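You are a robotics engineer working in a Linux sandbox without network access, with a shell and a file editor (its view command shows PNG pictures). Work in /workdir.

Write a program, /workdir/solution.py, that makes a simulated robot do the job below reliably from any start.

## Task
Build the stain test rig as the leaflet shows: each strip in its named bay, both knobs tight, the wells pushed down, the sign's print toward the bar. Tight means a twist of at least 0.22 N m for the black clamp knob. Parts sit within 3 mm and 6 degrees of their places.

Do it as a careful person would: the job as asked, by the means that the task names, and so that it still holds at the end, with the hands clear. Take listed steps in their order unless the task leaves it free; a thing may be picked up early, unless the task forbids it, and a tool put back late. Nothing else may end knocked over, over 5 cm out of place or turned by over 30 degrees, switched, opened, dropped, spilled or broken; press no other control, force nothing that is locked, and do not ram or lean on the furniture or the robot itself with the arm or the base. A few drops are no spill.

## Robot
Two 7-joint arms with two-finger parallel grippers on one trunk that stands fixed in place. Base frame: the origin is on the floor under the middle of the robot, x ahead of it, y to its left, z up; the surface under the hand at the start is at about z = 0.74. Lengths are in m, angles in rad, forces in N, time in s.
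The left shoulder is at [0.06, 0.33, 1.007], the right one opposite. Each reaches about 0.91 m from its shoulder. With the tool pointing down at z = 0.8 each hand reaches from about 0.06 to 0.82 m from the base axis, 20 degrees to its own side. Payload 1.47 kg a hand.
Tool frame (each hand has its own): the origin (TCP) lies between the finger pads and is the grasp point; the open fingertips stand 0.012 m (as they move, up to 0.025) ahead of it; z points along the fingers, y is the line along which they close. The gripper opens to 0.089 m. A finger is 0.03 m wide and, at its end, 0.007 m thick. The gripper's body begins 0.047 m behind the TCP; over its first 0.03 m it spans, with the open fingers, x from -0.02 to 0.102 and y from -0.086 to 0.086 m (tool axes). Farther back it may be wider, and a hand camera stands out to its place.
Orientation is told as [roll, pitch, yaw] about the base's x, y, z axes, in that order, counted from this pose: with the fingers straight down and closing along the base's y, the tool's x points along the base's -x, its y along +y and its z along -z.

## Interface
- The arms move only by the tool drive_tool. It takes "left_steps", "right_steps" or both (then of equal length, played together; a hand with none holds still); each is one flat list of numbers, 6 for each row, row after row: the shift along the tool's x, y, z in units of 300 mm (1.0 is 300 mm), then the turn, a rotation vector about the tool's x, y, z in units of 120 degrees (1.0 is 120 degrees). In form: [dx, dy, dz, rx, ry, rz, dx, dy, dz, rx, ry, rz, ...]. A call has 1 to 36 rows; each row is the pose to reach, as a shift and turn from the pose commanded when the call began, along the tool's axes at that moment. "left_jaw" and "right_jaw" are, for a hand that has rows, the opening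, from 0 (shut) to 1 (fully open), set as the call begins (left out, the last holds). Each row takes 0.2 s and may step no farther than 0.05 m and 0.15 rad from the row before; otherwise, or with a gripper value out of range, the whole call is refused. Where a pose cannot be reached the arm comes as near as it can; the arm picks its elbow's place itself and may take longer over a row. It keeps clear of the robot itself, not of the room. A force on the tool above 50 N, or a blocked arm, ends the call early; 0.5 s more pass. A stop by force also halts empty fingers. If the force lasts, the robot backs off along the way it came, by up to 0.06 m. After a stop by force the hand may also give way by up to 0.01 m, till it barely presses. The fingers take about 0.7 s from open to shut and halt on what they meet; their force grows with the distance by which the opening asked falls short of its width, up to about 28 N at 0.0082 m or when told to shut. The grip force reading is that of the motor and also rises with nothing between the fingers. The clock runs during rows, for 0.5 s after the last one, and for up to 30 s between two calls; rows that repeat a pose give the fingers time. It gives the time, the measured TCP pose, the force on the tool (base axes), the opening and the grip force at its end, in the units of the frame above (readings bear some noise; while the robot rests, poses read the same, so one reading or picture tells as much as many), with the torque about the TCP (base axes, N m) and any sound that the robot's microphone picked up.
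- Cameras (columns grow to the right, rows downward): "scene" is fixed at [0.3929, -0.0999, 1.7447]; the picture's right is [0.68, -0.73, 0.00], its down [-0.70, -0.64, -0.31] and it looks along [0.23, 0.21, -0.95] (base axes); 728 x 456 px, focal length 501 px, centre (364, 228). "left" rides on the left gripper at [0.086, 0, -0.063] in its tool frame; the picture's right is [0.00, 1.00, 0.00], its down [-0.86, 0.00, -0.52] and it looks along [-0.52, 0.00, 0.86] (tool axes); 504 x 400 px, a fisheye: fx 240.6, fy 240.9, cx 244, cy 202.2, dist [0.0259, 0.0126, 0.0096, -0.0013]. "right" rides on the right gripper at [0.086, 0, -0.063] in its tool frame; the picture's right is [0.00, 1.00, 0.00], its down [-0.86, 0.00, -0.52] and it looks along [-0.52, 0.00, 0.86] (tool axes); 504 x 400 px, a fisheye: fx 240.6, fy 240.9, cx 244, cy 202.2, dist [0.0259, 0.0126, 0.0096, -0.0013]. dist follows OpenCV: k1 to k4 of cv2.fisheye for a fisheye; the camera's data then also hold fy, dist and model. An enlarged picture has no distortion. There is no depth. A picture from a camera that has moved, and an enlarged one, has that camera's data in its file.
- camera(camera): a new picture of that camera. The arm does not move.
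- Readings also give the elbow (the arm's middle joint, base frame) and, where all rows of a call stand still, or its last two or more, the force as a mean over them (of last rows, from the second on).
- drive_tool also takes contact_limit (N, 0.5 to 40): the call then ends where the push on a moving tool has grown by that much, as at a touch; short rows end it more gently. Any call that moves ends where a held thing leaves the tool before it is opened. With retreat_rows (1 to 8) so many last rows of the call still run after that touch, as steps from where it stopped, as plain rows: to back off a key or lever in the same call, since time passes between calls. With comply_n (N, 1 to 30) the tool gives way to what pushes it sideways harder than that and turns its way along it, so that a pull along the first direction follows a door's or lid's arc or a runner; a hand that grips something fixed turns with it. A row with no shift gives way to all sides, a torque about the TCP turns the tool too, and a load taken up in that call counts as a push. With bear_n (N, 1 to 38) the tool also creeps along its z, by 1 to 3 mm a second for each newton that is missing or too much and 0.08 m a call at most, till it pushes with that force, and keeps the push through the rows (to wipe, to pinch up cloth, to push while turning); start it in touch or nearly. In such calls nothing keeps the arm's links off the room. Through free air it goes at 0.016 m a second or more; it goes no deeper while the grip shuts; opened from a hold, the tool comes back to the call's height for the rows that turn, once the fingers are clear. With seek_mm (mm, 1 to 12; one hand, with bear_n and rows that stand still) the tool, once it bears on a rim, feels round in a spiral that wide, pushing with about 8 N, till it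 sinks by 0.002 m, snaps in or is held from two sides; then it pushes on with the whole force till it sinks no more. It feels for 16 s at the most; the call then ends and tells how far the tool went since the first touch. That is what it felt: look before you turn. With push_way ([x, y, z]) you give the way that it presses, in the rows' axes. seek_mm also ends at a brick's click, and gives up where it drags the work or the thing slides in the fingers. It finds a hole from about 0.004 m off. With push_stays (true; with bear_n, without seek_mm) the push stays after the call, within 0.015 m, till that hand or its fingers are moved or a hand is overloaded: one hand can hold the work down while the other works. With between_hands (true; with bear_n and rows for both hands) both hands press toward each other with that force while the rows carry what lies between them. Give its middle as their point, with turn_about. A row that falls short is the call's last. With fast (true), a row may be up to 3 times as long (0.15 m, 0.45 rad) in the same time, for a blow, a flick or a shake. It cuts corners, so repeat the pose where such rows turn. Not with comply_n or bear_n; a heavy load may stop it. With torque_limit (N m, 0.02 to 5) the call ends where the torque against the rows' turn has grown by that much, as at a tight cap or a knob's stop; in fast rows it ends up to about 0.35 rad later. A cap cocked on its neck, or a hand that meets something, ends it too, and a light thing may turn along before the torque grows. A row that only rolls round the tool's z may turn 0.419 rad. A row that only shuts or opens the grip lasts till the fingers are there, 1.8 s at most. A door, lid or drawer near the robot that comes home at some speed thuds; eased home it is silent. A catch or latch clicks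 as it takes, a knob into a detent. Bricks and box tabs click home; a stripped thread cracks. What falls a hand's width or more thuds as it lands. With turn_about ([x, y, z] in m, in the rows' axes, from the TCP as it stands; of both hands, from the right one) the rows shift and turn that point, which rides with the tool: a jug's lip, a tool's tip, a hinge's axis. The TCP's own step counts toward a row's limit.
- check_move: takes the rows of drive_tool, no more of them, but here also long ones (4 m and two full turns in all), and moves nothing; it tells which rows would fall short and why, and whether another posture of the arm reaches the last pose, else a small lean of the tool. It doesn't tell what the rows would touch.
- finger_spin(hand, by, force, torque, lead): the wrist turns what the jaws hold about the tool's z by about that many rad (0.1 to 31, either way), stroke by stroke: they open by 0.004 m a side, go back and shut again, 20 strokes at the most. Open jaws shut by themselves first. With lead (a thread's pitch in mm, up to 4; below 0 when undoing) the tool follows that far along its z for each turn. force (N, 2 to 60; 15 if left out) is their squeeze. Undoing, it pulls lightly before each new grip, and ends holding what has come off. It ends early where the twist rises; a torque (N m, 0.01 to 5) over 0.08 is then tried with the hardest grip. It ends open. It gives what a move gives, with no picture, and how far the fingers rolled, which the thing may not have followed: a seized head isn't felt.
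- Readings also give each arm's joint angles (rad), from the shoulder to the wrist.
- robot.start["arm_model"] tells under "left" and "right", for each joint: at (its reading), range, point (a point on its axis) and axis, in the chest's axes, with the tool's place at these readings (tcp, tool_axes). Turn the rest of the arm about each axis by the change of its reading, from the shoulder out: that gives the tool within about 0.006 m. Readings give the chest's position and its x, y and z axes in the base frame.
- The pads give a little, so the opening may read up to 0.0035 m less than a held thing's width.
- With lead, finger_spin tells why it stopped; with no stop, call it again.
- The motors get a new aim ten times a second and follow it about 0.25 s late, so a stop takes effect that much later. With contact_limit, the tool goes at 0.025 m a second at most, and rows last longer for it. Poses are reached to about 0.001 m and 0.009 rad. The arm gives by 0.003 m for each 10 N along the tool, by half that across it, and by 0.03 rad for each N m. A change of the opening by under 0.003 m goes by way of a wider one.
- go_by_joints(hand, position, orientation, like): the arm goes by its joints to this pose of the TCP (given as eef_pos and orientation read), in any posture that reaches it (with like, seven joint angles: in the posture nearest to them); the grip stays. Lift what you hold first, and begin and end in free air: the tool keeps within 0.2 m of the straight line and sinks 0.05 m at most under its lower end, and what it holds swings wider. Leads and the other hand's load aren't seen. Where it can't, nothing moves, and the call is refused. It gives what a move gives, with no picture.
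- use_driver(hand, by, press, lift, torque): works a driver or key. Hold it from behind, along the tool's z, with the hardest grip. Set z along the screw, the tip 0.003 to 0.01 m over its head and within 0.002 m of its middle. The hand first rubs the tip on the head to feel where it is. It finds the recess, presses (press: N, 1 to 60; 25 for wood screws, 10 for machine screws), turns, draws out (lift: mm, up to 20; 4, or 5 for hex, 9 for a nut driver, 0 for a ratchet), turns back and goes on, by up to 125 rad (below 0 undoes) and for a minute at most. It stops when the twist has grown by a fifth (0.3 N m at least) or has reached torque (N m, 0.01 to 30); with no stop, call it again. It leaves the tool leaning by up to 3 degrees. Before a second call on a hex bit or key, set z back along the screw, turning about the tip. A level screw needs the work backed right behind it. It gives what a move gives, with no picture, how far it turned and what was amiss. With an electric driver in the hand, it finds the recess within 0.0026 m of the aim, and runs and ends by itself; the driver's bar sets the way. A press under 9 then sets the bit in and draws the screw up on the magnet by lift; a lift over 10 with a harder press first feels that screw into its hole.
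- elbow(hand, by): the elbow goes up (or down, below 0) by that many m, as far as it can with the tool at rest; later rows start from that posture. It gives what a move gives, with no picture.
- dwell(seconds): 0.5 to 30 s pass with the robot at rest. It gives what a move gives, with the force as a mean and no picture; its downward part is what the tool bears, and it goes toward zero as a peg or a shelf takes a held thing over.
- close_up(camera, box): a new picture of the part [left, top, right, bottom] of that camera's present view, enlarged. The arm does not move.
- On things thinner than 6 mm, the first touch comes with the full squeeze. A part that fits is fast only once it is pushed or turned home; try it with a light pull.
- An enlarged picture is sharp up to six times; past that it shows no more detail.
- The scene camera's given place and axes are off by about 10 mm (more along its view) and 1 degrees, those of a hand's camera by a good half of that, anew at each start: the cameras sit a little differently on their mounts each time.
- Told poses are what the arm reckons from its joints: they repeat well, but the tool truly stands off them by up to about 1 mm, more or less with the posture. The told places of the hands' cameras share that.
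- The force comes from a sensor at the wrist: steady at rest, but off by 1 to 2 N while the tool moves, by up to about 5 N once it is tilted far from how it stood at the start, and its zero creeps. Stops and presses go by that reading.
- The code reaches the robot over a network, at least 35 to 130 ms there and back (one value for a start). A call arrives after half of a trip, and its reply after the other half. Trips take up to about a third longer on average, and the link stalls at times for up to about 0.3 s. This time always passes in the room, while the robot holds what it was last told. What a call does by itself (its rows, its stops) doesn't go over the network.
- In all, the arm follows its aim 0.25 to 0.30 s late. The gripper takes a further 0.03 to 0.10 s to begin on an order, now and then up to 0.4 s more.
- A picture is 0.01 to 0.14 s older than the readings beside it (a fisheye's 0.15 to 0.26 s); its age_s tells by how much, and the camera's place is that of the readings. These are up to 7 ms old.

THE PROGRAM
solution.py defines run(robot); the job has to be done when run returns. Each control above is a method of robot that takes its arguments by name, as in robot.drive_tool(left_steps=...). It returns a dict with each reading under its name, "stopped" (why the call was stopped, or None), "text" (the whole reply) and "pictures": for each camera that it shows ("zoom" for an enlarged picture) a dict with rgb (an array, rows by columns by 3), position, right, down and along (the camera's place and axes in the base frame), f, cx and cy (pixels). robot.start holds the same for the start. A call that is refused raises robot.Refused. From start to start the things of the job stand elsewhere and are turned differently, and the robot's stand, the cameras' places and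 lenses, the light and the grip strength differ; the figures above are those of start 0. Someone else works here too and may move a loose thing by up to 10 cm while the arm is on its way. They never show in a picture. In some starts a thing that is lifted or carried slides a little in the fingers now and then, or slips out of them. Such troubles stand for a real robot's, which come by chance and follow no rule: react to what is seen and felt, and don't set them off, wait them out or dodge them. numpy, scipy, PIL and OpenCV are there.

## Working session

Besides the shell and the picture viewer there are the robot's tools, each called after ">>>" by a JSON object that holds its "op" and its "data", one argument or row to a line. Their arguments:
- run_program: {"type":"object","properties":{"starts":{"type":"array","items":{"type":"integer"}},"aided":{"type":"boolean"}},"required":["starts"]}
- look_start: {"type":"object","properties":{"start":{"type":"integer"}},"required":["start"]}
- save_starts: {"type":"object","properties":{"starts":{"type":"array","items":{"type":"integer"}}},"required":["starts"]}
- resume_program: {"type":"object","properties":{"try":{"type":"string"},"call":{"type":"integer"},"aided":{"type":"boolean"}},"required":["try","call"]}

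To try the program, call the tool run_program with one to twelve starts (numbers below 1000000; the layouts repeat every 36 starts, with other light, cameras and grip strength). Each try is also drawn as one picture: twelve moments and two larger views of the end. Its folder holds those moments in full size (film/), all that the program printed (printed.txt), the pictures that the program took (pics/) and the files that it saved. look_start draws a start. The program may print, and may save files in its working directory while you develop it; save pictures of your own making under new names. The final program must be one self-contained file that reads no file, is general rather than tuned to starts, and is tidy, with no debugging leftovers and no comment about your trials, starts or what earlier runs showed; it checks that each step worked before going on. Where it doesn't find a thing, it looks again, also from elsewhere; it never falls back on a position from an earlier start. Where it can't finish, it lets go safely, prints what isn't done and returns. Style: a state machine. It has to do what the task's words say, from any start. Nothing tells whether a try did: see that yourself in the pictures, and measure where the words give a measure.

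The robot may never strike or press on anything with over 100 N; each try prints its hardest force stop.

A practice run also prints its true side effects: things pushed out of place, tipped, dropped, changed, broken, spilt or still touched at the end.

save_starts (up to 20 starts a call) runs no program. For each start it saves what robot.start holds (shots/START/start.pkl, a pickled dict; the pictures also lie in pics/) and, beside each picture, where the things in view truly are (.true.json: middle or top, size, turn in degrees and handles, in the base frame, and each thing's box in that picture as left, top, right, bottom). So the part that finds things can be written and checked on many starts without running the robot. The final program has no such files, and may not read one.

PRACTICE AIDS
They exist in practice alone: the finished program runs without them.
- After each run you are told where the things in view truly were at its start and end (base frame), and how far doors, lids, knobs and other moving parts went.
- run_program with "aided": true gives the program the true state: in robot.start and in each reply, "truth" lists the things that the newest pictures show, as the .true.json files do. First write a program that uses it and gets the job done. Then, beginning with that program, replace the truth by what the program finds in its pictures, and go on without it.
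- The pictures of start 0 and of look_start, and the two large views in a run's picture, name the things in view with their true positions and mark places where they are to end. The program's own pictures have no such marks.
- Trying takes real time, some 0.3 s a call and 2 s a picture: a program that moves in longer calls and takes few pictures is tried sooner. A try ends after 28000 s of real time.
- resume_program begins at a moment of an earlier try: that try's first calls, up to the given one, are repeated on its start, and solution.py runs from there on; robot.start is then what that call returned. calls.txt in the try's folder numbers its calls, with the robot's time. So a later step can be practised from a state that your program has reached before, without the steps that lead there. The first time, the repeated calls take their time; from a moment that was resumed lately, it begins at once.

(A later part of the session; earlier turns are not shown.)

```bash
cd /workdir && cat src/j_job.py | head -420
```

```text
# ------------------------------------------------------------------ looking

class Crew:
    """The two arms, of which one works while the other is parked, and their ways of looking at things."""

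    def __init__(self, robot):
        link = Link(robot)
        self.room = Room()
        self.arms = [Arm(link, side, self.room) for side in ("left", "right")]

    @property
    def arm(self):
        return self.arms[0]

    def use(self, arm):
        self.arms.sort(key=lambda other: other is not arm)
        self.arms[1].park()

    def use_nearest(self, place):
        self.use(min(self.arms, key=lambda arm: np.linalg.norm(place - arm.shoulder) + 0.1 * (arm is not self.arm)))

    def visit(self, stations):
        """Go to those of the stations that can be reached, and yield at each."""
        for station in stations:
            if station is not None and self.arm.can_hover(station):
                try:
                    self.arm.travel(station, FULL_OPEN)
                except NoWay:
                    continue
                yield

    def go_round(self, place, height):
        rolls = (-2.1, 0, 2.1) if self.arm.roll_of(self.arm.aim) < 0 else (2.1, 0, -2.1)
        return self.visit(self.arm.station(place, height, roll) for roll in rolls)

    def views_round(self, place, height):
        return [self.arm.look() for _ in self.go_round(place, height)]

    def close_view(self, kind, *poses):
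        box = corners(np.minimum(kind.size + 0.016, 0.3))
        return self.arm.look(np.vstack([apply(at, box) for at in poses]))

    def close_views_round(self, part):
        """Enlarged views of a part from several sides, and whole ones from the same places."""
        self.use_nearest(part.pose[:3, 3])
        views = [view for _ in self.go_round(part.pose[:3, 3], 0.08 + part.kind.size.max() / 4)
                 for view in (self.close_view(part.kind, part.pose), self.arm.look())]
        return views[::2], views[1::2]

    def face(self, kind, at):
        """Go where the camera looks at the front (-y) of a part."""
        stations = [self.arm.station(at[:3, 3], kind.size[2] / 2 + 0.07, roll) for roll in np.linspace(-2.7, 2.7, 13)]
        stations = [t for t in stations if t is not None]
        for _ in self.visit(sorted(stations, key=lambda t: unit((inv(at) @ t @ self.arm.camera)[:3, 3])[1])):
            return
        raise Trouble(f"there is no place from which to see the {kind.name}")

    def sweep(self, arm, x, yaw):
        """Views of this arm's half of the table."""
        self.use(arm)
        side = np.sign(arm.shoulder[1])
        axes = rot(Z * side * yaw) @ TOOL_DOWN @ rot(Y * 10 * DEG)
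        views = [arm.look() for _ in self.visit(pose((x, side * y, 1.0), axes) for y in (0.08, 0.26))]
        if side > 0 and views:
            self.room.wall_y = find_wall(views)
        last = pose((x, min(side * 0.45, self.room.wall_y - 0.24), 0.97), axes)
        return views + [arm.look() for _ in self.visit([last])]

    def calibrate(self, arm, height):
        self.use(arm)
        middle = self.room.rig[:3, 3]
        views = self.views_round(middle, height)
        views += [arm.look() for _ in self.visit([pose(0.12 * unit((arm.shoulder - middle) * (1, 1, 0))) @ arm.aim])]
        found = fit_mount(views, self.room.rig) if views else Fit(self.room.rig)
        if found.support < 0.75:
            arm.mount.fix = pose()
            raise Trouble(f"the {arm.side} camera's pictures of the rig do not agree")
        arm.mount.calibrated = True
        self.room.move_rig(found.pose)

    def refit_rig(self, views):
        """The rig's pose as these pictures show it, if they show enough of it."""
        room, found = self.room, Fit(self.room.rig)
        for doubt in (1.5, 5):
            if found.support < 0.75:
                found = max(fit(views, RIG_SHAPE, room.rig, spread(doubt, doubt, 0.6, 0.15, 0.15, doubt / 3),
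                                room.solids(room.rig, room.fixtures[BASE]), 900),
                            found, key=lambda option: option.support + 0.05 * (option is found))
        if found.seen <= 0.05:
            return room.rig
        if found.support < 0.5:
            raise Trouble("the rig is not where it was")
        room.move_rig(found.pose)
        return found.pose


# ------------------------------------------------------------------ the job

TIGHT = 0.28                    # N m that a knob must resist, with a margin over the 0.22 that is asked
FIRM = 0.36                     # N m with which it is done up
KNOB_TRAVEL = 8.4 * MM          # a knob drops over its stud until it stands this far above the bar
PROUD = 2.6 * MM                # a part that stops this far short of its place has not gone in
TOUCH = 4.0                     # N
PUSH = 10.0                     # N
PATIENCE = 24                   # setbacks in one step before it is given up
FAULTS = (Trouble, ArithmeticError, LookupError, ValueError, cv2.error)     # a sum may fail on an odd picture


@dataclass(eq=False)
class Step:
    """One part's place on the rig, and the part once it is there."""
    name: str
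    kind: Kind
    place: np.ndarray
    part: Part = None
    setbacks: int = 0


def leaflet_steps():
    bar_top = STRIP[2] + BAR[2]
    return ([Step(f"{name} strip in its bay", STRIPS[name], shift(x, ROW_Y, STRIP[2] / 2))
             for name, x in BAY_X.items()]
            + [Step("clamp bar on the studs", CLAMP_BAR, shift(0, ROW_Y, bar_top - BAR[2] / 2))]
            + [Step(f"knob {n} tight", CLAMP_KNOB, shift(x, ROW_Y, bar_top + KNOB[2] / 2))
               for n, x in enumerate(STUD_X, 1)]
            + [Step(f"well down on the {name} strip", STAIN_WELL, shift(x, ROW_Y, STRIP[2] + WELL[2] / 2))
               for name, x in BAY_X.items()]
            + [Step("sign in its slot, print toward the bar", TEST_SIGN, shift(0, SLOT_Y, SIGN[2] / 2))])


class State(Enum):
    SURVEY = auto()         # look over the whole table
    CHOOSE = auto()         # take the leaflet's next step and plan its move
    SEARCH = auto()         # look for a lost part, one stretch of the table at a time
    EXAMINE = auto()        # see from close by how a part lies
    APPROACH = auto()       # go over the part and see that it is still there
    GRASP = auto()
    SET_DOWN = auto()       # put the part on a free spot, for a better grip
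    HAND_OVER = auto()      # pass the part to the other hand, for a better grip
    CARRY = auto()
    SEAT = auto()           # line the part up with its place and lower it in
    TIGHTEN = auto()
    CHECK = auto()          # see that the part sits as it should
    INSPECT = auto()        # see that all of them still do
    RECOVER = auto()        # empty the hand after a trouble
    FINISH = auto()         # clear the hands and report
    END = auto()


class Job(Crew):
    """The state machine. Each state is the method of its name, which returns the next state."""

    def __init__(self, robot):
        super().__init__(robot)
        self.steps = leaflet_steps()
        self.step = self.steps[0]
        self.part = self.move = None
        self.relaying = False
        self.misses = 0
        self.viewpoints = itertools.cycle([(0.58, 90 * DEG, 0.15), (0.46, 60 * DEG, 0.16), (0.64, 115 * DEG, 0.14)])
        self.hunt = None

    def run(self):
        state = State.SURVEY
        while state is not State.END:
            try:
                state = getattr(self, state.name.lower())()
            except FAULTS as trouble:
                print(f"{self.step.name}, {state.name.lower()}: {trouble}")
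                self.step.setbacks += 1
                state = State.RECOVER
            if self.step.setbacks >= PATIENCE and state is not State.END:
                state = State.FINISH

    @property
    def kind(self):
        return self.step.kind

    @property
    def goal(self):
        return self.room.rig @ self.step.place

    @property
    def gripped_squarely(self):
        return self.move.grip in self.kind.grips

    # measuring

    def measure_hold(self, view):
        """See how the part sits in the fingers, in which it may have slid."""
        arm = self.arm
        across = np.abs(arm.load.pose[1, :3]) > 0.7
        found = Fit(None)
        for slide in (1.5, 6, 12):
            doubt = spread(*np.where(across, 0.7, min(slide, 7)), *np.where(across, slide, 0.3))
            found = max(fit([view], self.kind.shape, arm.tool @ arm.load.pose, doubt),
                        found, key=lambda option: option.support + 0.03 * (option is found))
        if found.support < 0.56 or not self.holding():
            raise Trouble(f"the {self.kind.name} does not sit in the fingers as it did")
        self.part.pose, arm.load.pose = found.pose, inv(arm.tool) @ found.pose

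    def line_up(self):
        """Measure the held part and its place in the same pictures; returns the pose to set it at."""
        views = [self.close_view(self.kind, self.arm.tool @ self.arm.load.pose, self.goal), self.arm.look()]
        self.measure_hold(views[0])
        rig = self.refit_rig(views)
        if self.kind is STAIN_WELL:
            bar = next(step for step in self.steps if step.kind is CLAMP_BAR)
            holes = fit(views, CLAMP_BAR.shape, rig @ bar.place, spread(1, 1, 0.6, 0.1, 0.1, 0.3),
                        self.room.solids(rig, bar.part), 1200)
            if holes.support > 0.6:
                rig = holes.pose @ inv(bar.place)
        goal = level(*(rig @ self.step.place)[:3, 3], yaw_of(rig))
        return min((goal @ twin for twin in self.kind.twins),
                   key=lambda end: angle_between(end, self.part.pose))

    def seated(self, part, goal, views):
        """The pose at which the pictures show the part in its place, or None."""
        kind = part.kind
        tip = min(2.5, 0.15 / kind.size.max())
        found = fit(views, kind.shape, goal, spread(1.2, 1.2, 2.5, tip, tip, 10 if kind.round else 1),
                    self.room.solids(goal, part), 500)
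        return found.pose if found.support > 0.45 and in_place(kind, found.pose, goal) else None

    # handling

    def holding(self):
        if self.arm.load is None:
            return False
        width = self.move.grip.width
        least = max(width - 0.008, 0.4 * width) if self.gripped_squarely else 0.4 * self.kind.size.min()
        return least < self.arm.opening < width + 0.008

    def let_go(self):
        self.part.pose = self.arm.tool @ self.arm.load.pose
        self.room.parts.append(self.part)
        self.arm.load = None
        self.arm.jaws(self.arm.opening + RELEASE)

    def put_down(self, end):
        arm = self.arm
        tool = end @ inv(arm.load.pose)
        arm.travel(arm.cruising(tool))
        if not arm.touch(shift(z=STRAIGHT_DOWN) @ tool, TOUCH):
            arm.touch(shift(z=-8 * MM) @ tool, TOUCH)
        self.let_go()
        arm.rise(0.07)

    def forget(self):
        """Take the part as lost, so that it is looked for afresh."""
        self.room.parts.remove(self.part)
        if self.part.sure or self.hunt is None:
            self.hunt = Hunt(self.room, self.kind, self.part.pose)
        self.part = None

    def done(self):
        self.part.pose, self.part.built_in = self.goal, True
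        self.step.part, self.part, self.hunt = self.part, None, None
        print(f"done: {self.step.name}")

    # states

    def survey(self):
        room, (x, yaw, height) = self.room, next(self.viewpoints)
        views = [view for arm in list(self.arms) for view in self.sweep(arm, x, yaw)]
        found = find_rig(views, room.built_in())
        if found.support < 0.6:
            raise Trouble("the rig's base is not in sight")
        room.move_rig(found.pose)
        for arm in list(self.arms):
            if not arm.mount.calibrated:
                room.map_bounds(views)
                self.calibrate(arm, height)
        room.map_bounds(views)
        room.find_laid_out(views)
        room.map_clutter(views, room.table)
        self.hunt = None
        return State.CHOOSE

    def choose(self):
        self.part = None
        if all(step.part for step in self.steps):
            return State.INSPECT
        self.step = next(step for step in self.steps if not step.part)
        kind, goal = self.kind, self.goal
        for self.part in sorted(self.room.loose(kind), key=lambda part: apart(part.pose, goal)):
            at = self.part.pose
            if not self.part.sure:
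                return State.EXAMINE
            if kind is CLAMP_KNOB and in_place(kind, at, shift(z=KNOB_TRAVEL / 2) @ goal, 7 * MM, 12 * DEG):
                return State.TIGHTEN
            if in_place(kind, at, goal, 2.5 * MM, 3 * DEG):
                self.done()
                return State.CHOOSE
            planner = Planner(self.arms, self.room, self.part, goal)
            direct = planner.first_move(at, 0)
            self.move = direct or planner.first_move(at, 1) or planner.first_move(at, 2) or planner.pinch_move()
            self.relaying = not direct
            if self.move:
                return State.APPROACH
        if self.part is None:
            self.hunt = self.hunt or Hunt(self.room, kind, self.room.rig)
            return State.SEARCH
        self.step.setbacks += PATIENCE // 4
        raise Trouble(f"no grip on the {kind.name} is within reach")

    def search(self):
        hunt, lead = self.hunt, self.hunt.next_lead()
        if lead is not None:
            self.part = Part(self.kind, lead, sure=False)
            self.room.parts.append(self.part)
            return State.EXAMINE
        if not hunt.lookouts:
            self.step.setbacks += PATIENCE // 2
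            raise Trouble(f"no {self.kind.name} is in sight")
        place = hunt.lookouts.pop(0)
        self.use_nearest(place)
        views = self.views_round(place, 0.19)
        if views and apart(self.room.rig, pose(place)) < SEARCH_RADIUS:
            self.refit_rig(views)
        hunt.scan(views, place, SEARCH_RADIUS, (hunt.last_seen, self.goal))
        return State.SEARCH

    def examine(self):
        room, part, kind = self.room, self.part, self.kind
        enlarged, whole = self.close_views_round(part)
        found = pin_down(enlarged, kind, part.pose, room.solids(part.pose, part))
        if found.support < 0.6 or not has_colour(whole, kind, found.pose):
            self.forget()
            self.hunt.scan(whole, part.pose[:3, 3], 0.04 + kind.size.max() / 3)
            return State.SEARCH
        part.pose, part.sure = settled(kind, found.pose), True
        room.note_holder(part)
        room.map_clutter(whole, room.table & room.around(part.pose[:3, 3], 0.15))
        return State.CHOOSE

    def approach(self):
        move, part, kind = self.move, self.part, self.kind
        self.use(move.arm)
        if kind is TEST_SIGN:
            self.face(kind, part.pose)
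        else:
            self.arm.travel(self.arm.raised(move.start @ move.hold, 0.075), move.opening)
        views, solids = [self.close_view(kind, move.start)], self.room.solids(move.start, part)
        doubt = resting_doubt(move.start, 3, 0.6, 2 if kind is TEST_SIGN else 0.3, 0.25 / kind.size.max())
        found = fit(views, kind.shape, move.start, doubt, solids, 400)
        if found.support < 0.55:
            raise Trouble(f"the {kind.name} is not where it was seen")
        move.start = settled(kind, found.pose)
        part.pose = right_way_round(views, kind, move.start, solids)
        if not in_place(kind, part.pose, move.start):
            self.step.setbacks += 1
            return State.EXAMINE
        return State.GRASP

    def grasp(self):
        arm, move = self.arm, self.move
        tool = move.start @ move.hold
        if self.kind is TEST_SIGN:
            arm.travel(arm.raised(tool, 0.06), move.opening)
        arm.glide(arm.raised(tool, 0.06))
        if arm.drive([arm.raised(tool, up) for up in np.r_[np.linspace(0.056, 0, 15), 0]], contact_limit=TOUCH):
            raise Trouble("the fingers met something on their way down")
        if lies_low(self.kind, move.start):
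            arm.touch(shift(z=-0.01) @ tool, TOUCH, MM)
            arm.glide(shift(z=tip_depth(move.grip.width) - tip_depth(move.opening) - 0.5 * MM) @ arm.aim)
        arm.jaws(move.grip.width - move.grip.squeeze)
        held = inv(arm.tool) @ move.start
        held[1, 3] = inv(move.hold)[1, 3]
        arm.load = Part(self.kind, held)
        self.room.parts.remove(self.part)
        if not self.holding():
            raise Trouble(f"the fingers closed to {arm.opening / MM:.0f} mm")
        if arm.rise(STRAIGHT_DOWN, 5 * MM, contact_limit=2 * PUSH):
            self.let_go()
            raise Trouble(f"the {self.kind.name} is stuck")
        self.misses = 0
        return State.SET_DOWN if self.relaying else State.HAND_OVER if move.then else State.CARRY

    def set_down(self):
        if self.gripped_squarely:
            self.measure_hold(self.close_view(self.kind, self.arm.tool @ self.arm.load.pose))
        self.put_down(self.move.end)
        self.step.setbacks += 1
        self.forget()
        return State.SEARCH

    def hand_over(self):
        (giver, taker), then = self.arms, self.move.then
        giver.travel(self.move.end @ self.move.hold)
        try:
            taker.travel(then.start @ then.hold @ shift(z=-0.1), then.opening)
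            self.measure_hold(self.close_view(self.kind, self.move.end))
            if not in_place(self.kind, self.part.pose, then.start, 0.015, 12 * DEG):
                raise Trouble(f"the {self.kind.name} has slid too far to be handed over")
            tool = self.part.pose @ then.hold
            taker.glide(tool @ shift(z=-0.045))
            if taker.touch(tool, TOUCH):
                raise Trouble("the other hand met something on its way")
            taker.jaws(0)
            if abs(taker.opening - then.grip.width) > then.grip.width / 2:
                raise Trouble(f"the other hand closed to {taker.opening / MM:.0f} mm")
            giver.load, taker.load = None, Part(self.kind, inv(then.hold))
            self.arms, self.move = [taker, giver], then
        finally:
            self.arms[1].withdraw()
        return State.CARRY

    def carry(self):
        self.arm.travel(self.arm.cruising(self.move.end @ self.move.hold))
        self.move.end = self.line_up()
        return State.SEAT

    def seat(self):
        arm, kind = self.arm, self.kind
        tool = self.move.end @ inv(arm.load.pose)
        if clearance(arm, tool, arm.opening + RELEASE / 2, self.room.points(tool[:3, 3], self.part)) < MM:
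            raise Trouble(f"the {kind.name} has slid so far that the hand has no room")
        hover = shift(z=kind.entry + 0.012) @ tool
        arm.glide(shift(z=max(0.0, (arm.aim - hover)[2, 3])) @ hover)
```

```bash
cd /workdir && sed -n 420,520p src/j_job.py; cat src/h_room.py
```

```text
        arm.glide(shift(z=max(0.0, (arm.aim - hover)[2, 3])) @ hover)
        if arm.touch(hover, TOUCH):
            raise Trouble(f"the {kind.name} met something above its place")
        self.move.end = self.line_up()
        stop = KNOB_TRAVEL if kind is CLAMP_KNOB else 0.0
        tool = shift(z=stop) @ self.move.end @ inv(arm.load.pose)
        arm.glide(shift(z=kind.entry - stop + 5 * MM) @ tool, step=4 * MM)
        arm.touch(shift(z=-4 * MM) @ tool, TOUCH, 2 * MM)
        if (arm.tool - tool)[2, 3] > PROUD:
            arm.seek(PUSH)
        if (arm.tool - tool)[2, 3] > PROUD:
            arm.rise(max(4 * MM, (hover - arm.aim)[2, 3]), 4 * MM)
            self.misses += 1
            if self.misses == 5:
                raise Trouble(f"the {kind.name} does not go in")
            return State.SEAT
        if kind in (STAIN_WELL, TEST_SIGN):
            arm.touch(shift(z=-5 * MM) @ arm.aim, PUSH, MM)
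        self.let_go()
        arm.rise(0.07)
        return State.TIGHTEN if kind is CLAMP_KNOB else State.CHECK

    def tighten(self):
        place = self.goal[:3, 3] + (KNOB_TRAVEL + 2 * MM - KNOB[2] / 2 + tip_depth(KNOB[0])) * Z
        if self.arm.posture(self.arm.pose_at(place + STRAIGHT_DOWN * Z, 0)) is None:
            self.use(self.arms[1])
        arm = self.arm
        tool = arm.pose_at(place, np.clip(arm.roll_of(arm.aim), -2.5, 2.5))
        arm.travel(arm.raised(tool, STRAIGHT_DOWN), KNOB[0] + 0.016)
        if arm.touch(tool, TOUCH):
            raise Trouble("the fingers met something on their way down")
        total, tight = 0.0, False
        while not tight:
            if total * THREAD_PITCH / (2 * np.pi) > 1.5 * KNOB_TRAVEL:
                raise Trouble("the knob turns without getting tight")
            arm.glide(tool)
            rolled, tight = arm.spin(15, TIGHT)
            total += max(rolled, 3)
            if arm.opening < 0.8 * KNOB[0]:
                raise Trouble("the knob is not on its stud")
        arm.spin(0.5, FIRM)
        if not arm.spin(1.0, TIGHT)[1]:
            raise Trouble("the knob has not stayed tight")
        arm.rise(0.07)
        return State.CHECK

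    def check(self):
        part, kind = self.part, self.kind
        if kind is TEST_SIGN:
            self.face(kind, self.goal)
        part.pose = self.goal
        views = [self.close_view(kind, self.goal), self.arm.look()]
        at = self.seated(part, self.refit_rig(views) @ self.step.place, views[:1])
        if at is None or not in_place(kind, at, right_way_round(views, kind, at, self.room.solids(at, part))):
            raise Trouble(f"the {kind.name} does not sit as it should")
        self.done()
        return State.CHOOSE

    def inspect(self):
        views = [self.close_view(BASE, shift(z=0.02) @ self.room.rig) for _ in self.go_round(self.room.rig[:3, 3], 0.17)]
        self.refit_rig(views)
        doubtful = [step for step in self.steps if self.seated(step.part, step.part.pose, views) is None
                    and self.seated(step.part, step.part.pose, self.close_views_round(step.part)[0]) is None]
        for step in doubtful:
            step.part.built_in = step.part.sure = False
            step.part, step.setbacks = None, step.setbacks + PATIENCE // 4
        clamped = any(step.kind in (CLAMP_BAR, *STRIPS.values()) for step in doubtful)
        return State.CHOOSE if doubtful and not clamped else State.FINISH

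    def recover(self):
        if self.holding():
            asides = Planner(self.arms, self.room, self.part, self.goal).asides(self.arm)
            held = self.arm.tool @ self.arm.load.pose
            self.put_down(next(asides, shift(*held[:2, 3], TABLE_Z) @ grounded(self.kind, held)))
        elif self.arm.load is not None:
            self.let_go()
        if self.part is None:
            return State.SURVEY
        self.forget()
        return State.SEARCH

    def finish(self):
        for clear_up in (self.recover, self.arms[0].park, self.arms[1].park):
            try:
                clear_up()
            except FAULTS as trouble:
                print(f"while clearing the hands: {trouble}")
        left = [step.name for step in self.steps if step.part is None]
        print("Not done: " + "; ".join(left) if left else "The rig is built.")
        return State.END


def run(robot):
    Job(robot).run()
# ------------------------------------------------------------------ the room

SEARCH_RADIUS = 0.2
FAR_CORNER = (0.79, -0.55)      # beyond this the cameras cannot tell how tall things are


class Room:
    """Where things are, as far as they have been seen."""

    def __init__(self):
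        self.wall_y = SHOULDER_Y + 0.17     # until the wall is seen, the left arm keeps this close
        self.parts = []
        self.fixtures = {}                  # the base, the leaflet and the holders, by their kinds
        self.ground = flat_grid(WORK_LOW, WORK_HIGH, CELL, TABLE_Z)
        self.table, self.bare, self.clutter = np.zeros((3, *self.ground.shape[:2]), bool)

    @property
    def rig(self):
        return self.fixtures[BASE].pose

    @property
    def cruise_z(self):
        """Whatever travels stays above this."""
        tops = [apply(part.pose, corners(part.kind.size))[:, 2].max() for part in self.parts]
        return max(tops + [TABLE_Z + PLATE[2] + SIGN[2]]) + 0.018

    def loose(self, kind):
        return [part for part in self.parts if part.kind is kind and not part.built_in]

    def things(self, *without):
        return [thing for thing in self.parts + list(self.fixtures.values()) if thing not in without]

    def built_in(self):
        """The solids of the parts on the rig, in its frame."""
        return together(part.shape.at(inv(self.rig)) for part in self.parts if part.built_in).blank()

    def shape(self, place, *without):
        """All that stands near a place."""
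        return together(thing.shape for thing in self.things(*without)
                        if np.linalg.norm(thing.skin - place, axis=1).min() < 0.22)

    def solids(self, at, *without):
        """What may hide a thing at this pose from a camera."""
        return self.shape(at[:3, 3], *without).solids

    def tall_points(self):
        """Points on the wall, on the leaflet, and over all in the far right corner that is not bare table."""
        wall = lattice((0.8, 0, 0.5), (0.6, self.wall_y, TABLE_Z + 0.25), 0.02)
        unknown = self.ground[::8, ::8][~(self.table & self.bare)[::8, ::8]]
        unknown = unknown[(unknown[:, 0] > FAR_CORNER[0]) & (unknown[:, 1] < FAR_CORNER[1])]
        columns = [unknown + height * Z for height in np.arange(0, BOARD[2], 0.04)]
        return np.vstack([wall, *columns] + [thing.skin for thing in self.things() if thing.kind is LEAFLET])

    def points(self, place, *without):
        """Points on all that stands near a place."""
        clouds = [thing.skin for thing in self.things(*without) if thing.kind is not LEAFLET]
        points = np.vstack(clouds + [self.tall_points(), self.ground[self.clutter] + 0.024 * Z])
        return points[np.linalg.norm(points - place, axis=1) < 0.33]

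    def cells(self, points):
        return np.clip(np.rint((points[:, :2] - WORK_LOW) / CELL), 0, np.subtract(self.table.shape, 1)).astype(np.int32)

    def footprint(self, points, margin):
        hull = cv2.convexHull(self.cells(points)[:, ::-1].copy())
        mask = cv2.fillConvexPoly(np.zeros(self.table.shape, np.uint8), hull, 1)
        return cv2.distanceTransform(1 - mask, cv2.DIST_L2, 5) <= margin / CELL

    def taken(self, margin, *without):
        """The ground under the things, and beyond the table."""
        return np.any([self.footprint(thing.skin, margin) for thing in self.things(*without)] + [~self.table], 0)

    def around(self, place, radius):
        return np.linalg.norm(self.ground[..., :2] - place[:2], axis=-1) < radius

    def floor(self, area):
        """Points on whatever is uppermost in an area."""
        floor, points = self.ground.copy(), np.vstack([t.skin for t in self.things() if t.kind is not LEAFLET])
        np.maximum.at(floor[..., 2], tuple(self.cells(points).T), points[:, 2])
        floor[..., 2] = ndimage.grey_dilation(floor[..., 2], 5)
        return floor[area]

    def elbow_room(self, part):
        """For each cell of the ground, how far the bare table reaches round it once the part is lifted."""
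        return ndimage.distance_transform_edt(self.bare & ~self.clutter & ~self.taken(5 * MM, part)) * CELL

    def free_places(self, part, attitudes, wish):
        """For bare spots, those nearest the wish first, the poses in these attitudes that fit there."""
        room = self.elbow_room(part)
        spots = self.ground[room > np.median(part.kind.size) / 2 + 0.04]
        spots = spots[np.argsort(np.linalg.norm(spots[:, :2] - wish[:2], axis=1))]
        while len(spots):
            ends = [pose(spots[0]) @ attitude for attitude in attitudes]
            ends = [end for end in ends if room[tuple(self.cells(apply(end, part.kind.skin)).T)].min() > 0.015]
            if ends:
                yield ends
            spots = spots[np.linalg.norm(spots - spots[0], axis=1) > (0.09 if ends else 0.02)]

    def move_rig(self, at):
        at = level(*at[:2, 3], TABLE_Z + PLATE[2], yaw_of(at))
        for part in self.parts:
            if part.built_in:
                part.pose = at @ inv(self.rig) @ part.pose
        self.fixtures[BASE] = Part(BASE, at)

    def lookouts(self, at):
        """The place under a pose, and then places from which all the table is seen, the nearest first."""
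        step = int(1.2 * SEARCH_RADIUS / CELL)
        places = self.ground[step // 2::step, step // 2::step][self.table[step // 2::step, step // 2::step]]
        return sorted([np.r_[at[:2, 3], TABLE_Z], *places], key=lambda place: apart(pose(place), at))

    def note_holder(self, part):
        """If a part stands as it is laid out, its holder is under it."""
        kind, foot = part.kind, level(*part.pose[:2, 3], TABLE_Z, yaw_of(part.pose))
        if kind.holder and part.sure and in_place(kind, part.pose, foot @ kind.laid_out):
            self.fixtures[kind.holder] = Part(kind.holder, foot)

    def map_bounds(self, views):
        """Find the wall, the leaflet and the part of the table in front of them."""
        self.wall_y = find_wall(views)
        like = ndimage.binary_opening(likeness(views, TABLE_COLOUR, self.ground) > 0.5, iterations=5)
        labels = ndimage.label(ndimage.binary_dilation(like, iterations=3))[0] * like
        large = (np.bincount(labels.ravel()) * CELL ** 2 > 0.05)[labels] & like
        self.table = ndimage.binary_erosion(self.footprint(self.ground[large], 0), iterations=2)
        found = find_leaflet(views)
        if found.support > 0.35:
            self.fixtures[LEAFLET] = Part(LEAFLET, found.pose)
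            board = self.fixtures[LEAFLET].skin
            self.table &= ~self.footprint(np.vstack([board, board + 0.3 * X]), 5 * MM)

    def map_clutter(self, views, area):
        """Find where in an area the table is bare, and where unknown things stand on it."""
        known = self.taken(0.02)
        flat = ndimage.median_filter(likeness(views, TABLE_COLOUR, self.ground), 3)
        raised = np.max([likeness([view], TABLE_COLOUR, self.ground + 0.014 * Z) for view in views], 0)
        self.bare[area] = ((flat > 0.45) | known)[area]
        self.clutter[area] = ndimage.binary_opening((raised < 0.3) & ~known, iterations=2)[area]

    def find_laid_out(self, views):
        """Forget the loose parts, and find those that stand on the table as they are laid out."""
        self.parts = [part for part in self.parts if part.built_in]
        for kind, needed in NEEDED.items():
            missing = needed - sum(part.kind is kind for part in self.parts)
            places = likely_places(views, kind, self.ground, ~self.taken(0, self.fixtures.get(kind.holder)),
                                   2 * missing + 2) if missing else []
            options = [identify(views, kind, place, self.shape(place).solids) for place in places]
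            for found in sorted(options, key=lambda option: -option.support):
                at = found.pose
                if missing and found.support > 0.45 and all(apart(at, part.pose) > 0.02 for part in self.parts):
                    part = Part(kind, at, sure=found.support > 0.6)
                    self.note_holder(part)
                    part.pose = right_way_round(nearest(views, at[:3, 3], 4), kind, at, self.solids(at))
                    part.sure &= tilt_of(part.pose) < 0.1 and apart(part.pose, at) < MM
                    self.parts.append(part)
                    missing -= 1


class Hunt:
    """The search for a lost part: the places still to look from, and what has been glimpsed so far."""

    def __init__(self, room, kind, last_seen):
        self.room, self.kind, self.last_seen = room, kind, last_seen
        self.lookouts = room.lookouts(last_seen)
        self.leads, self.followed = [], []

    def scan(self, views, place, radius, guesses=()):
        area = self.room.table & self.room.around(place, radius)
        if views and area.any():
            near = [at for at in guesses if apart(at, pose(place)) < radius]
            self.leads += find_fallen(views, self.kind, self.room.shape(place), self.room.floor(area), near)

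    def promise(self, lead):
        """How well a lead fits, less for one far away, and nothing for one that was as good as followed."""
        if any(apart(lead.pose, old.pose) < 0.03 and lead.support < old.support + 0.04 for old in self.followed):
            return 0.0
        return lead.support - min(0.4 * apart(lead.pose, self.last_seen), 0.1)

    def next_lead(self):
        """The pose most worth a close look, or None. Weak leads wait until all the table has been seen."""
        best = max(self.leads, key=self.promise, default=None)
        if best is None or self.promise(best) < (0.56 if self.lookouts else 0.44):
            return None
        self.followed.append(best)
        if self.kind is TEST_SIGN and best.pose[:3, 0] @ self.last_seen[:3, 0] < 0:
            return best.pose @ turn(Y * np.pi)      # its plain back does not show which edge is the top
        return best.pose
```

```bash
cd /workdir && cat src/i_plan.py src/d_kit.py
```

```text
# ------------------------------------------------------------------ planning grasps

STRAIGHT_DOWN = 0.036           # the last stretch of the way down onto a part
THIN = 6 * MM                   # a part lower than this is gripped with the fingertips on the table
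TILTS = np.array([0, 8, -8, 16, -16, 24, -24, 32, -32, 40, -40, 50, -50, 58, -58, 66, -66]) * DEG
DEPTHS = ((0.012, 0.0), (0.004, 0.5))       # how far the fingertips go past a grip's centre, and what that costs
SPARES = ((0.016, 0.0), (0.009, 0.3))       # how much wider than a part the jaws open, and what that costs
MEETING = (0.47, -0.04, 0.91)   # where one hand holds the sign out to the other


@dataclass
class Move:
    """One arm carries a part from `start` to `end`; `hold` is the tool's pose in the part's frame."""
    arm: Arm
    start: np.ndarray
    end: np.ndarray
    hold: np.ndarray
    grip: Grip
    opening: float
    cost: float
    then: "Move" = None         # the other arm's move, if that takes the part over in mid-air


def underside(at):
    """The axis of a part that points most nearly down."""
    down = -at[2, :3]
    return np.sign(down) * (np.arange(3) == np.argmax(np.abs(down)))


def slant(axes):
    return np.arccos(np.clip(-axes[2, 2], -1, 1))


def grounded(kind, at):
    """The pose's attitude, with the part's lowest point at z = 0."""
    return pose(-Z * (kind.skin @ at[2, :3]).min(), at[:3, :3])


def levelled(kind, at):
    """The nearest attitude in which the part lies squarely on z = 0."""
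    axis = cross(at[:3, :3] @ underside(at), -Z)
    return grounded(kind, turn(unit(axis) * np.arcsin(np.linalg.norm(axis))) @ at)


def lies_low(kind, at):
    return apply(at, kind.skin)[:, 2].max() < TABLE_Z + THIN


def on_table(kind, at):
    return shift(*at[:2, 3], TABLE_Z) @ levelled(kind, at)


def settled(kind, at):
    """A measured pose, put exactly flat on the table if the part lies so low."""
    return on_table(kind, at) if lies_low(kind, at) else at


def leeway(kind, at):
    """The way down in a resting part's frame, and how far from its middle the fingers may reach that way."""
    down = underside(at)
    height = abs(kind.size @ down)
    if height < THIN:
        return np.r_[-at[2, :3], at[2, 3] - TABLE_Z]
    return np.r_[down, height / 2 - (kind.keep_free if down[2] else 2.5 * MM)]


def closings(kind, at):
    """Ways to close on a part: its pose or a twin of that, the grip, and the tool's axes there."""
    tried = set()
    for twin, grip, side in itertools.product(kind.twins, kind.grips, (1, -1)):
        start, line = at @ twin, side * grip.line
        way, down = start[:3, :3] @ line, -start[2, :3]
        key = (*way.round(2), *apply(start, grip.centre).round(3))
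        if abs(way[2]) > 0.8 or key in tried:
            continue
        tried.add(key)
        for tilt in TILTS:
            ahead = rot(line * tilt) @ unit(down - line * (line @ down))
            yield start, grip, np.column_stack([cross(line, ahead), line, ahead])


def hold_for(kind, grip, axes, deepest, leeways):
    """The tool's pose on a part that gives the pads the best purchase within the leeways, or None."""
    face = 1 - grip.line
    size = np.minimum(grip.patch, 0.09) * face
    patch = lattice(size, grip.centre, min(2 * MM, size[face > 0].min() / 4), inside=True)
    across = np.linspace(-0.024, 0.024, 25)[:, None] * axes[:, 0] + grip.centre
    depth = np.full(len(across), deepest)
    for *down, reach in leeways:
        corner = 15.5 * MM * abs(axes[:, 0] @ down) + (grip.width / 2 + 0.012) * abs(axes[:, 1] @ down)
        depth = np.minimum(depth, (reach - corner - across @ down) / max(axes[:, 2] @ down, 0.05))
    tips = across + depth[:, None] * axes[:, 2]
    local = (patch - tips[:, None]) @ axes
    touched = (np.abs(local[..., 0]) < 15 * MM) & (local[..., 2] < -0.5 * MM) & (local[..., 2] > -0.03)
    count = touched.sum(1)
    off = touched @ patch / np.maximum(count, 1)[:, None] - grip.centre
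    lever = np.linalg.norm(off * (1 - np.abs(leeways[:, :3].prod(0))), axis=1)
    best = np.argmax(count / (1 + (lever / 0.008) ** 2) - 20 * np.linalg.norm(across - grip.centre, axis=1))
    hold = pose(tips[best] - axes[:, 2] * (tip_depth(grip.width) + MM), axes)
    area = touched[best].mean() * size[face > 0].prod()
    return hold if area > 15 * MM ** 2 and gap(hold, grip.width + 0.03, kind.skin) > 4 * MM else None


def clearance(arm, tool, opening, points, spare_reach=0.0):
    """The room round the hand as it comes down on a pose; 0 if the arm cannot go that way."""
    heights = apply(tool, box_corners(hand_boxes(opening)))[:, 2].reshape(-1, 8) - TABLE_Z
    if heights[:8].min() < 0 or heights[8:].min() < 6 * MM:
        return 0.0
    farthest = pose(STRAIGHT_DOWN * Z + spare_reach * unit(tool[:3, 3] - arm.shoulder)) @ tool
    for joints in map(arm.posture, (farthest, tool, arm.raised(tool, 0.1))):
        if joints is None or any(np.abs(joints - refused).max() < 0.3 for refused in arm.refused):
            return 0.0
    return min(gap(arm.raised(tool, up), opening, points, upright=4) for up in (0, 0.015, 0.035, 0.07))


class Planner:
    """Finds moves that take one part toward its goal. The first of the arms is preferred."""

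    def __init__(self, arms, room, part, goal):
        self.arms, self.room, self.part, self.kind, self.goal = arms, room, part, part.kind, goal
        self.holds, self.gaps, self.clouds, self.leads_on = {}, {}, {}, {}

    def gap(self, arm, tool, opening):
        key, region = (arm.side, opening, *tool[:3].round(3).ravel()), tuple(tool[:3, 3].round(1))
        if region not in self.clouds:
            self.clouds[region] = self.room.points(np.array(region), self.part)
        if key not in self.gaps:
            self.gaps[key] = clearance(arm, tool, opening, self.clouds[region], 0.015)
        return self.gaps[key]

    def moves(self, start, end, hold, grip, cost):
        """The moves with this hold that an arm has room for."""
        pick, put = start @ hold, end @ hold
        for (rank, arm), (spare, worry) in itertools.product(enumerate(self.arms), SPARES):
            opening = min(grip.width + spare, FULL_OPEN)
            first = self.gap(arm, pick, opening)
            second = first > 3 * MM and self.gap(arm, put, grip.width + RELEASE)
            if second > 3 * MM:
                extra = (worry + 0.1 * rank + sum(max(0, 1 - g / 0.012) ** 2 for g in (first, second))
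                         + 0.02 * (arm.roll_of(pick) ** 2 + arm.roll_of(put) ** 2)
                         + 0.5 * np.linalg.norm(start[:3, 3] - arm.shoulder) - 0.3)
                yield Move(arm, start, end, hold, grip, opening, cost + extra)

    def square_move(self, at, ends, steepest):
        """The easiest move by one of the part's grips from a pose to one of the ends, or None."""
        options, best = [], None
        for (start, grip, axes), end in itertools.product(closings(self.kind, at), ends):
            slants = np.array([slant(start[:3, :3] @ axes), slant(end[:3, :3] @ axes)])
            if slants[0] < TILTS.max() + 0.1 and slants[1] < steepest:
                cost = (slants + slants ** 2).sum() + 1.5 * (grip is not self.kind.grips[0])
                options += [(cost + worry, start, end, grip, axes, depth) for depth, worry in DEPTHS]
        for cost, start, end, grip, axes, depth in sorted(options, key=lambda option: option[0]):
            if best is not None and cost > best.cost:
                break
            leeways = np.array([leeway(self.kind, start), leeway(self.kind, end)])
            key = (grip, depth, *axes.round(2).ravel(), *leeways.round(3).ravel())
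            if key not in self.holds:
                self.holds[key] = hold_for(self.kind, grip, axes, depth, leeways)
            if self.holds[key] is not None:
                best = cheapest([best, *self.moves(start, end, self.holds[key], grip, cost)])
        return best

    def offers(self, at):
        """Moves that lift a lying sign by its sides and hold its top edge out to the other hand."""
        if self.kind is not TEST_SIGN:
            return
        by_faces, by_sides = self.kind.grips[:2]
        ahead = -Y * np.sign(at[2, 1])
        depth = (0.5 if lies_low(self.kind, at) else 5) * MM - tip_depth(by_sides.width)
        hold = pose(depth * ahead, np.column_stack([-Z, cross(Z, ahead), ahead]))
        for giver, taker in itertools.permutations(self.arms):
            side = np.sign(giver.shoulder[1])
            end = pose(MEETING, rot(-X * side * 48 * DEG) @ rot(-Z * side * np.pi / 2) @ TOOL_DOWN) @ inv(hold)
            move = cheapest(move for move in self.moves(at, end, hold, by_sides, 0) if move.arm is giver)
            then = move and Planner([taker], self.room, self.part, self.goal).square_move(end, [self.goal], 26 * DEG)
            if then and then.grip is by_faces:
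                yield replace(move, cost=move.cost + then.cost, then=then)

    def places(self, attitude, count=6):
        """For a few free spots in easy reach, the poses at which the part can be put down there."""
        here = self.part.pose[:3, 3]
        wish = (here + 2 * np.array([0.45, np.clip(here[1], -0.25, 0.25), 0])) / 3
        attitudes = [spin @ attitude for spin in spins(12)]
        return itertools.islice(self.room.free_places(self.part, attitudes, wish), count)

    @cached_property
    def stopovers(self):
        return [ends for rest in self.kind.rests for ends in self.places(rest)]

    def first_move(self, at, stops):
        """The first move of a way to the goal on which the part is put down and taken anew so often, or None."""
        if not stops:
            steepest = 26 if self.kind.round else 42      # from the side, a round part's middle is hard to tell
            direct = self.square_move(at, [self.goal @ twin for twin in self.kind.twins], steepest * DEG)
            return direct or cheapest(self.offers(at))
        for ends in self.stopovers:
            while move := self.square_move(at, [e for e in ends if self.leads_on.get((id(e), stops), True)], 76 * DEG):
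                key, rested = (id(move.end), stops), on_table(self.kind, move.end)
                self.leads_on[key] = self.leads_on.get(key) or self.first_move(rested, stops - 1)
                if self.leads_on[key]:
                    return move
        return None

    def pinches(self):
        """Holds from straight above, on whatever corners the pads meet, with their grips and skews."""
        at, skin = self.part.pose, apply(self.part.pose, self.kind.shape.skin(2 * MM))
        for spin, z in itertools.product(spins(24), np.arange(skin[:, 2].min() + MM, at[2, 3] + 0.01, 3 * MM)):
            tips = pose((*at[:2, 3], z), spin[:3, :3] @ TOOL_DOWN)
            local = apply(inv(tips), skin)
            local = local[(np.abs(local[:, 0]) < 15 * MM) & (local[:, 2] < 0)]
            if len(local):
                one, other = (local[way > way.max() - 0.7 * MM].mean(0) for way in (local[:, 1], -local[:, 1]))
                width, middle = one[1] - other[1], (one + other) / 2
                skew = np.linalg.norm((one - other)[::2]) / max(width, MM) + abs(middle[0]) / 0.05
                if width < 0.078 and skew < 0.5 and max(one[2], other[2]) < -2 * MM and local[:, 2].min() > -0.05:
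                    yield inv(at) @ tips @ shift(0, middle[1], -tip_depth(width) - MM), Grip(Y, width * Y), skew

    def pinch_move(self):
        """A move that only gets the part out of a tight place, to settle on a free spot."""
        pinches = list(self.pinches())
        for ends in self.places(grounded(self.kind, self.part.pose)):
            move = cheapest(move for hold, grip, skew in pinches for end in ends[::4]
                            for move in self.moves(self.part.pose, end, hold, grip, 3 * skew))
            if move:
                return move
        return None

    def asides(self, arm):
        """Poses at which the arm can put down the part that it holds, one for each spot."""
        held = arm.tool @ arm.load.pose
        for ends in self.places(levelled(self.kind, pose(axes=TOOL_DOWN) @ arm.load.pose), 8):
            ends = [end for end in ends if self.gap(arm, end @ inv(arm.load.pose), arm.opening + RELEASE) > 8 * MM]
            if ends:
                yield min(ends, key=lambda end: angle_between(end, held))


def cheapest(moves):
    return min(filter(None, moves), key=lambda move: move.cost, default=None)


# ------------------------------------------------------------------ the kit
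# Each part's frame is at its middle. The rig's is in the middle of its plate's top face, with
# x along the row of bays and y from the labels to the sign's slot.

TABLE_Z = 0.74
WORK_LOW, WORK_HIGH = (0.15, -0.8), (1.05, 0.8)     # corners of the area in which parts are sought
PLATE = np.array([330, 160, 15]) * MM
STRIP = np.array([50, 90, 25]) * MM
BAR = np.array([320, 46, 10]) * MM
KNOB = np.array([36, 36, 22]) * MM
WELL = np.array([30, 30, 36]) * MM
SIGN = np.array([80, 3, 60]) * MM
BOARD = np.array([420, 3, 290]) * MM
BOARD_LEAN = 23.4 * DEG
HOLDER_HEIGHT = 12 * MM         # the bar's rest and the sign's stand
ROW_Y, SLOT_Y, SLOT_DEPTH = -5 * MM, 68 * MM, 11 * MM
BAY_PITCH = 76 * MM
BAY_X = {"plastic": -BAY_PITCH, "pine": 0.0, "composite": BAY_PITCH}
STUD_X, STUD_TOP = (-140 * MM, 140 * MM), 51 * MM
THREAD_PITCH = 1.25 * MM


def rig_shape():
    def fence(inner, start, end):
        section = ((0, 0), (5, 0), (5, 5.6), (2.5, 5.6), (0, 3.5))
        return np.array([(a, inner + u, z) for a in (start, end) for u, z in section]) * MM

    fences = [fence(46, -25, 25) * (1, s, 1) for s in (-1, 1)]
    fences += [fence(26, 29, 45)[:, [1, 0, 2]] * (r, s, 1) for r in (-1, 1) for s in (-1, 1)]
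    bay = together(solid(f, DARK, creases=False) for f in fences)
    slot = solid(corners((91 * MM, 16 * MM, SLOT_DEPTH), (0, SLOT_Y, SLOT_DEPTH / 2)), DARK, False)
    stud = (lathe(np.array([(9, 0), (9, 25)]) * MM, count=20)
            + lathe(np.array([(3.95, 25), (3.95, 49.2), (3, 51)]) * MM, count=20))
    return (slot + together(bay.at(shift(x, ROW_Y)) for x in BAY_X.values())
            + together(stud.at(shift(x, ROW_Y)) for x in STUD_X))


def bar_shape():
    holes = [(x, 15.5 * MM) for x in BAY_X.values()] + [(x, 4.7 * MM) for x in STUD_X]
    return solid(corners(BAR), RED) + together(bore(r, BAR[2] / 2).at(shift(x)) for x, r in holes)


def blocks(*boxes):
    """A shape of boxes, each given by its size and middle in mm."""
    return together(solid(corners(size, middle) * MM) for size, middle in boxes)


@dataclass(eq=False)
class Grip:
    """A line along which the fingers can close on a part, and the box of it that their pads can touch."""
    line: np.ndarray
    patch: np.ndarray
    centre: tuple = (0.0, 0.0, 0.0)
    squeeze: float = np.inf     # the jaws are told to close by this much more than its width

    @property
    def width(self):
        return self.patch @ self.line


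@dataclass(eq=False)
class Badge:
    """What tells a part's sides or ends: at many of these points a tone is stronger than just beside."""
    points: np.ndarray
    beside: np.ndarray
    tone: np.ndarray
    lookalikes: list            # the changes of pose that leave its outline much the same


@dataclass(eq=False)
class Kind:
    """What is known of a kind of part."""
    name: str
    size: np.ndarray
    shape: Shape
    colour: tuple = None
    marks: np.ndarray = None    # points that have that colour
    rests: list = None          # how it can lie on a level face at z = 0, the handiest first
    twins: list = None          # the turns that leave it as it was
    grips: list = None          # the usual one first
    keep_free: float = 0.0      # the fingers stay this far above its foot
    entry: float = 0.0          # it meets the rig this far above its place
    holder: "Kind" = None       # what it is laid out on
    badge: Badge = None

    @property
    def round(self):
        return self.size[0] == self.size[1]

    @property
    def laid_out(self):
        return shift(z=HOLDER_HEIGHT if self.holder else 0.0) @ self.rests[0]

    @property
    def levers(self):
        """How far it reaches out from each of its axes."""
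        return np.array([max(np.delete(self.size, k)) / 2 for k in range(3)])

    @property
    def any_side_colour(self):
        """Its colour in whatever light a side of it may catch."""
        return self.colour[0], tuple(1.7 * np.array(self.colour[1]))

    @cached_property
    def skin(self):
        return self.shape.skin(12 * MM if self.size.max() > 0.4 else 5 * MM)


def spins(count):
    return [turn(Z * 2 * np.pi * k / count) for k in range(count)]


def either_way_up(twins):
    return twins + [t @ turn(X * np.pi) for t in twins]


def lying(size, tip=(0, 0, 0)):
    """A box of that size tipped by so many degrees, on a level face at z = 0."""
    tipped = turn(np.multiply(tip, DEG))
    return shift(z=-apply(tipped, corners(size))[:, 2].min()) @ tipped


def strip_kind(name, colour):
    return Kind(f"{name} strip", STRIP, solid(corners(STRIP - 0.6 * MM)), colour,
                lattice(STRIP - 4 * MM, step=18 * MM),
                [lying(STRIP), lying(STRIP, TOPPLE * Y), lying(STRIP, 90 * X), lying(STRIP, 90 * Y)],
                either_way_up(spins(2)), [Grip(X, STRIP), Grip(Z, STRIP)], keep_free=8 * MM, entry=6 * MM)


TOPPLE = 44                     # degrees from flat at which a part that is let go falls flat
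RIG_SHAPE = rig_shape()
BASE = Kind("base", PLATE, RIG_SHAPE + solid(corners(PLATE, -Z * PLATE[2] / 2)))
BAR_REST = Kind("bar's rest", np.array([232, 60, 12]) * MM, blocks(
    ((208, 14, 6), (0, 0, 3)), ((12, 60, 12), (-110, 0, 6)), ((12, 60, 12), (110, 0, 6))))
SIGN_STAND = Kind("sign's stand", np.array([100, 50, 24]) * MM, blocks(
    ((100, 50, 12), (0, 0, 6)), ((91, 6, 12), (0, -5, 18)), ((91, 6, 12), (0, 5, 18))))
TABLE_COLOUR = ((0, 0, -0.1), (0.06, 0.07, 0.3))
STRIPS = {"plastic": strip_kind("plastic", ((0.11, 0.15, -0.15), (0.065, 0.075, 0.5))),
          "pine": strip_kind("pine", ((0.26, 0.47, 0.1), (0.1, 0.17, 0.4))),
          "composite": strip_kind("composite", ((0.4, 0.45, -0.85), (0.16, 0.22, 0.5)))}
BAR_ENDS = np.array(list(itertools.product((-155, 155), range(-18, 19, 4), (-5, 5)))) * MM
CLAMP_BAR = Kind(
    "clamp bar", BAR, bar_shape(), ((1.0, 0.33, -0.9), (0.42, 0.3, 0.8)),
    np.array([(side * x, y, 3) for side in (-1, 1) for x in (21, 55, 97, 125, 150, 157)
              for y in (-20, -5, 5, 20)]) * MM,
    [lying(BAR), lying(BAR, TOPPLE * X), lying(BAR, 90 * X)],
    either_way_up(spins(2)), [Grip(Y, BAR), Grip(Z, BAR), Grip(Y, BAR, 0.122 * X)],
    keep_free=2 * MM, entry=26 * MM, holder=BAR_REST,
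    badge=Badge(BAR_ENDS, BAR_ENDS * (1.13, 1, 0), np.array([0.8, -0.3, 0]),
                [shift(bays * BAY_PITCH) for bays in (0, -1, 1, -2, 2)]))
CLAMP_KNOB = Kind(
    "knob", KNOB,
    (lathe([(18 * MM, -3 * MM), (18 * MM, 11 * MM)], DARK, 12).at(turn(Z * 15 * DEG))
     + lathe([(9.6 * MM, -11 * MM), (9.6 * MM, -3 * MM)], count=20)
     + bore(4.2 * MM, 11 * MM) + bore(4.2 * MM, -11 * MM)),
    ((0.05, 0.04, -0.95), (0.15, 0.2, 0.43)), np.vstack([ring(15 * MM, z, 12) for z in (0, 9 * MM)]),
    [lying(KNOB), lying(KNOB - 1.2 * MM, 90 * X), lying(KNOB, 180 * X)],
    spins(12), [Grip(X, np.array([34.8, 9, 14]) * MM, 4 * MM * Z), Grip(Z, np.array([16, 16, 22]) * MM)],
    keep_free=5 * MM, entry=16 * MM,
    badge=Badge(np.vstack([ring(7 * MM, -11 * MM, 12), ring(9.6 * MM, -8 * MM, 12)]),
                np.vstack([ring(15 * MM, -3 * MM, 12), ring(18 * MM, 4 * MM, 12)]), 0.6 * Y,
                [pose(), shift(z=8 * MM) @ turn(X * np.pi)]))
STAIN_WELL = Kind(
    "well", WELL,
    lathe([(15 * MM, -18 * MM), (15 * MM, 18 * MM)]) + bore(12 * MM, 18 * MM) + bore(12 * MM, -18 * MM),
    ((0.05, 0.06, 0.58), (0.08, 0.1, 0.3)), ring(13.5 * MM, 17.5 * MM, 20), [lying(WELL), lying(WELL, 90 * X)],
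    either_way_up(spins(12)), [Grip(X, np.array([30, 6, 36]) * MM), Grip(Z, np.array([22, 22, 36]) * MM)],
    keep_free=16 * MM, entry=10 * MM)
HEADLINE = lattice((58, 0, 8), (0, -1.5, 18), 2) * MM
TEST_SIGN = Kind(
    "sign", SIGN, solid(corners(SIGN), YELLOW, creases=False), ((0.25, 1.25, 0.0), (0.14, 0.42, 0.7)),
    lattice((SIGN - 4 * MM) * (1, 0, 1), step=14 * MM),
    [lying(SIGN), lying(SIGN, 90 * Y), lying(SIGN, -90 * X), lying(SIGN, 90 * X)],
    spins(1), [Grip(Y, SIGN), Grip(X, SIGN, squeeze=2.5 * MM), Grip(Z, SIGN, squeeze=2.5 * MM)],
    keep_free=28 * MM, entry=SLOT_DEPTH, holder=SIGN_STAND,
    badge=Badge(HEADLINE - MM * X, HEADLINE + MM * X, -5 * Z, either_way_up(spins(2))))
LEANING = turn(-X * BOARD_LEAN) @ shift(z=BOARD[2] / 2)
LEAFLET = Kind(
    "leaflet", BOARD, solid(corners(BOARD), creases=False).at(LEANING), ((0.08, 0.12, 0.3), (0.08, 0.1, 0.3)),
    apply(LEANING, lattice((0.41, 0, 0.016), -0.132 * Z, 16 * MM)))
NEEDED = {CLAMP_BAR: 1, TEST_SIGN: 1, **dict.fromkeys(STRIPS.values(), 1), STAIN_WELL: 3, CLAMP_KNOB: 2}


@dataclass(eq=False)
class Part:
    kind: Kind
    pose: np.ndarray
    built_in: bool = False
    sure: bool = True           # false until a part that was only glimpsed is seen from close by

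    @property
    def shape(self):
        return self.kind.shape.at(self.pose)

    @property
    def skin(self):
        return apply(self.pose, self.kind.skin)


def in_place(kind, at, goal, distance=2.8 * MM, angle=5 * DEG):
    """Whether a part is at its goal, whichever of its like sides it shows."""
    errors = [inv(goal) @ at @ twin for twin in kind.twins]
    turned = min(tilt_of(error) if kind.round else np.linalg.norm(rotvec(error)) for error in errors)
    return max(apart(at, goal), abs(at[2, 3] - goal[2, 3])) < distance and turned < angle
```

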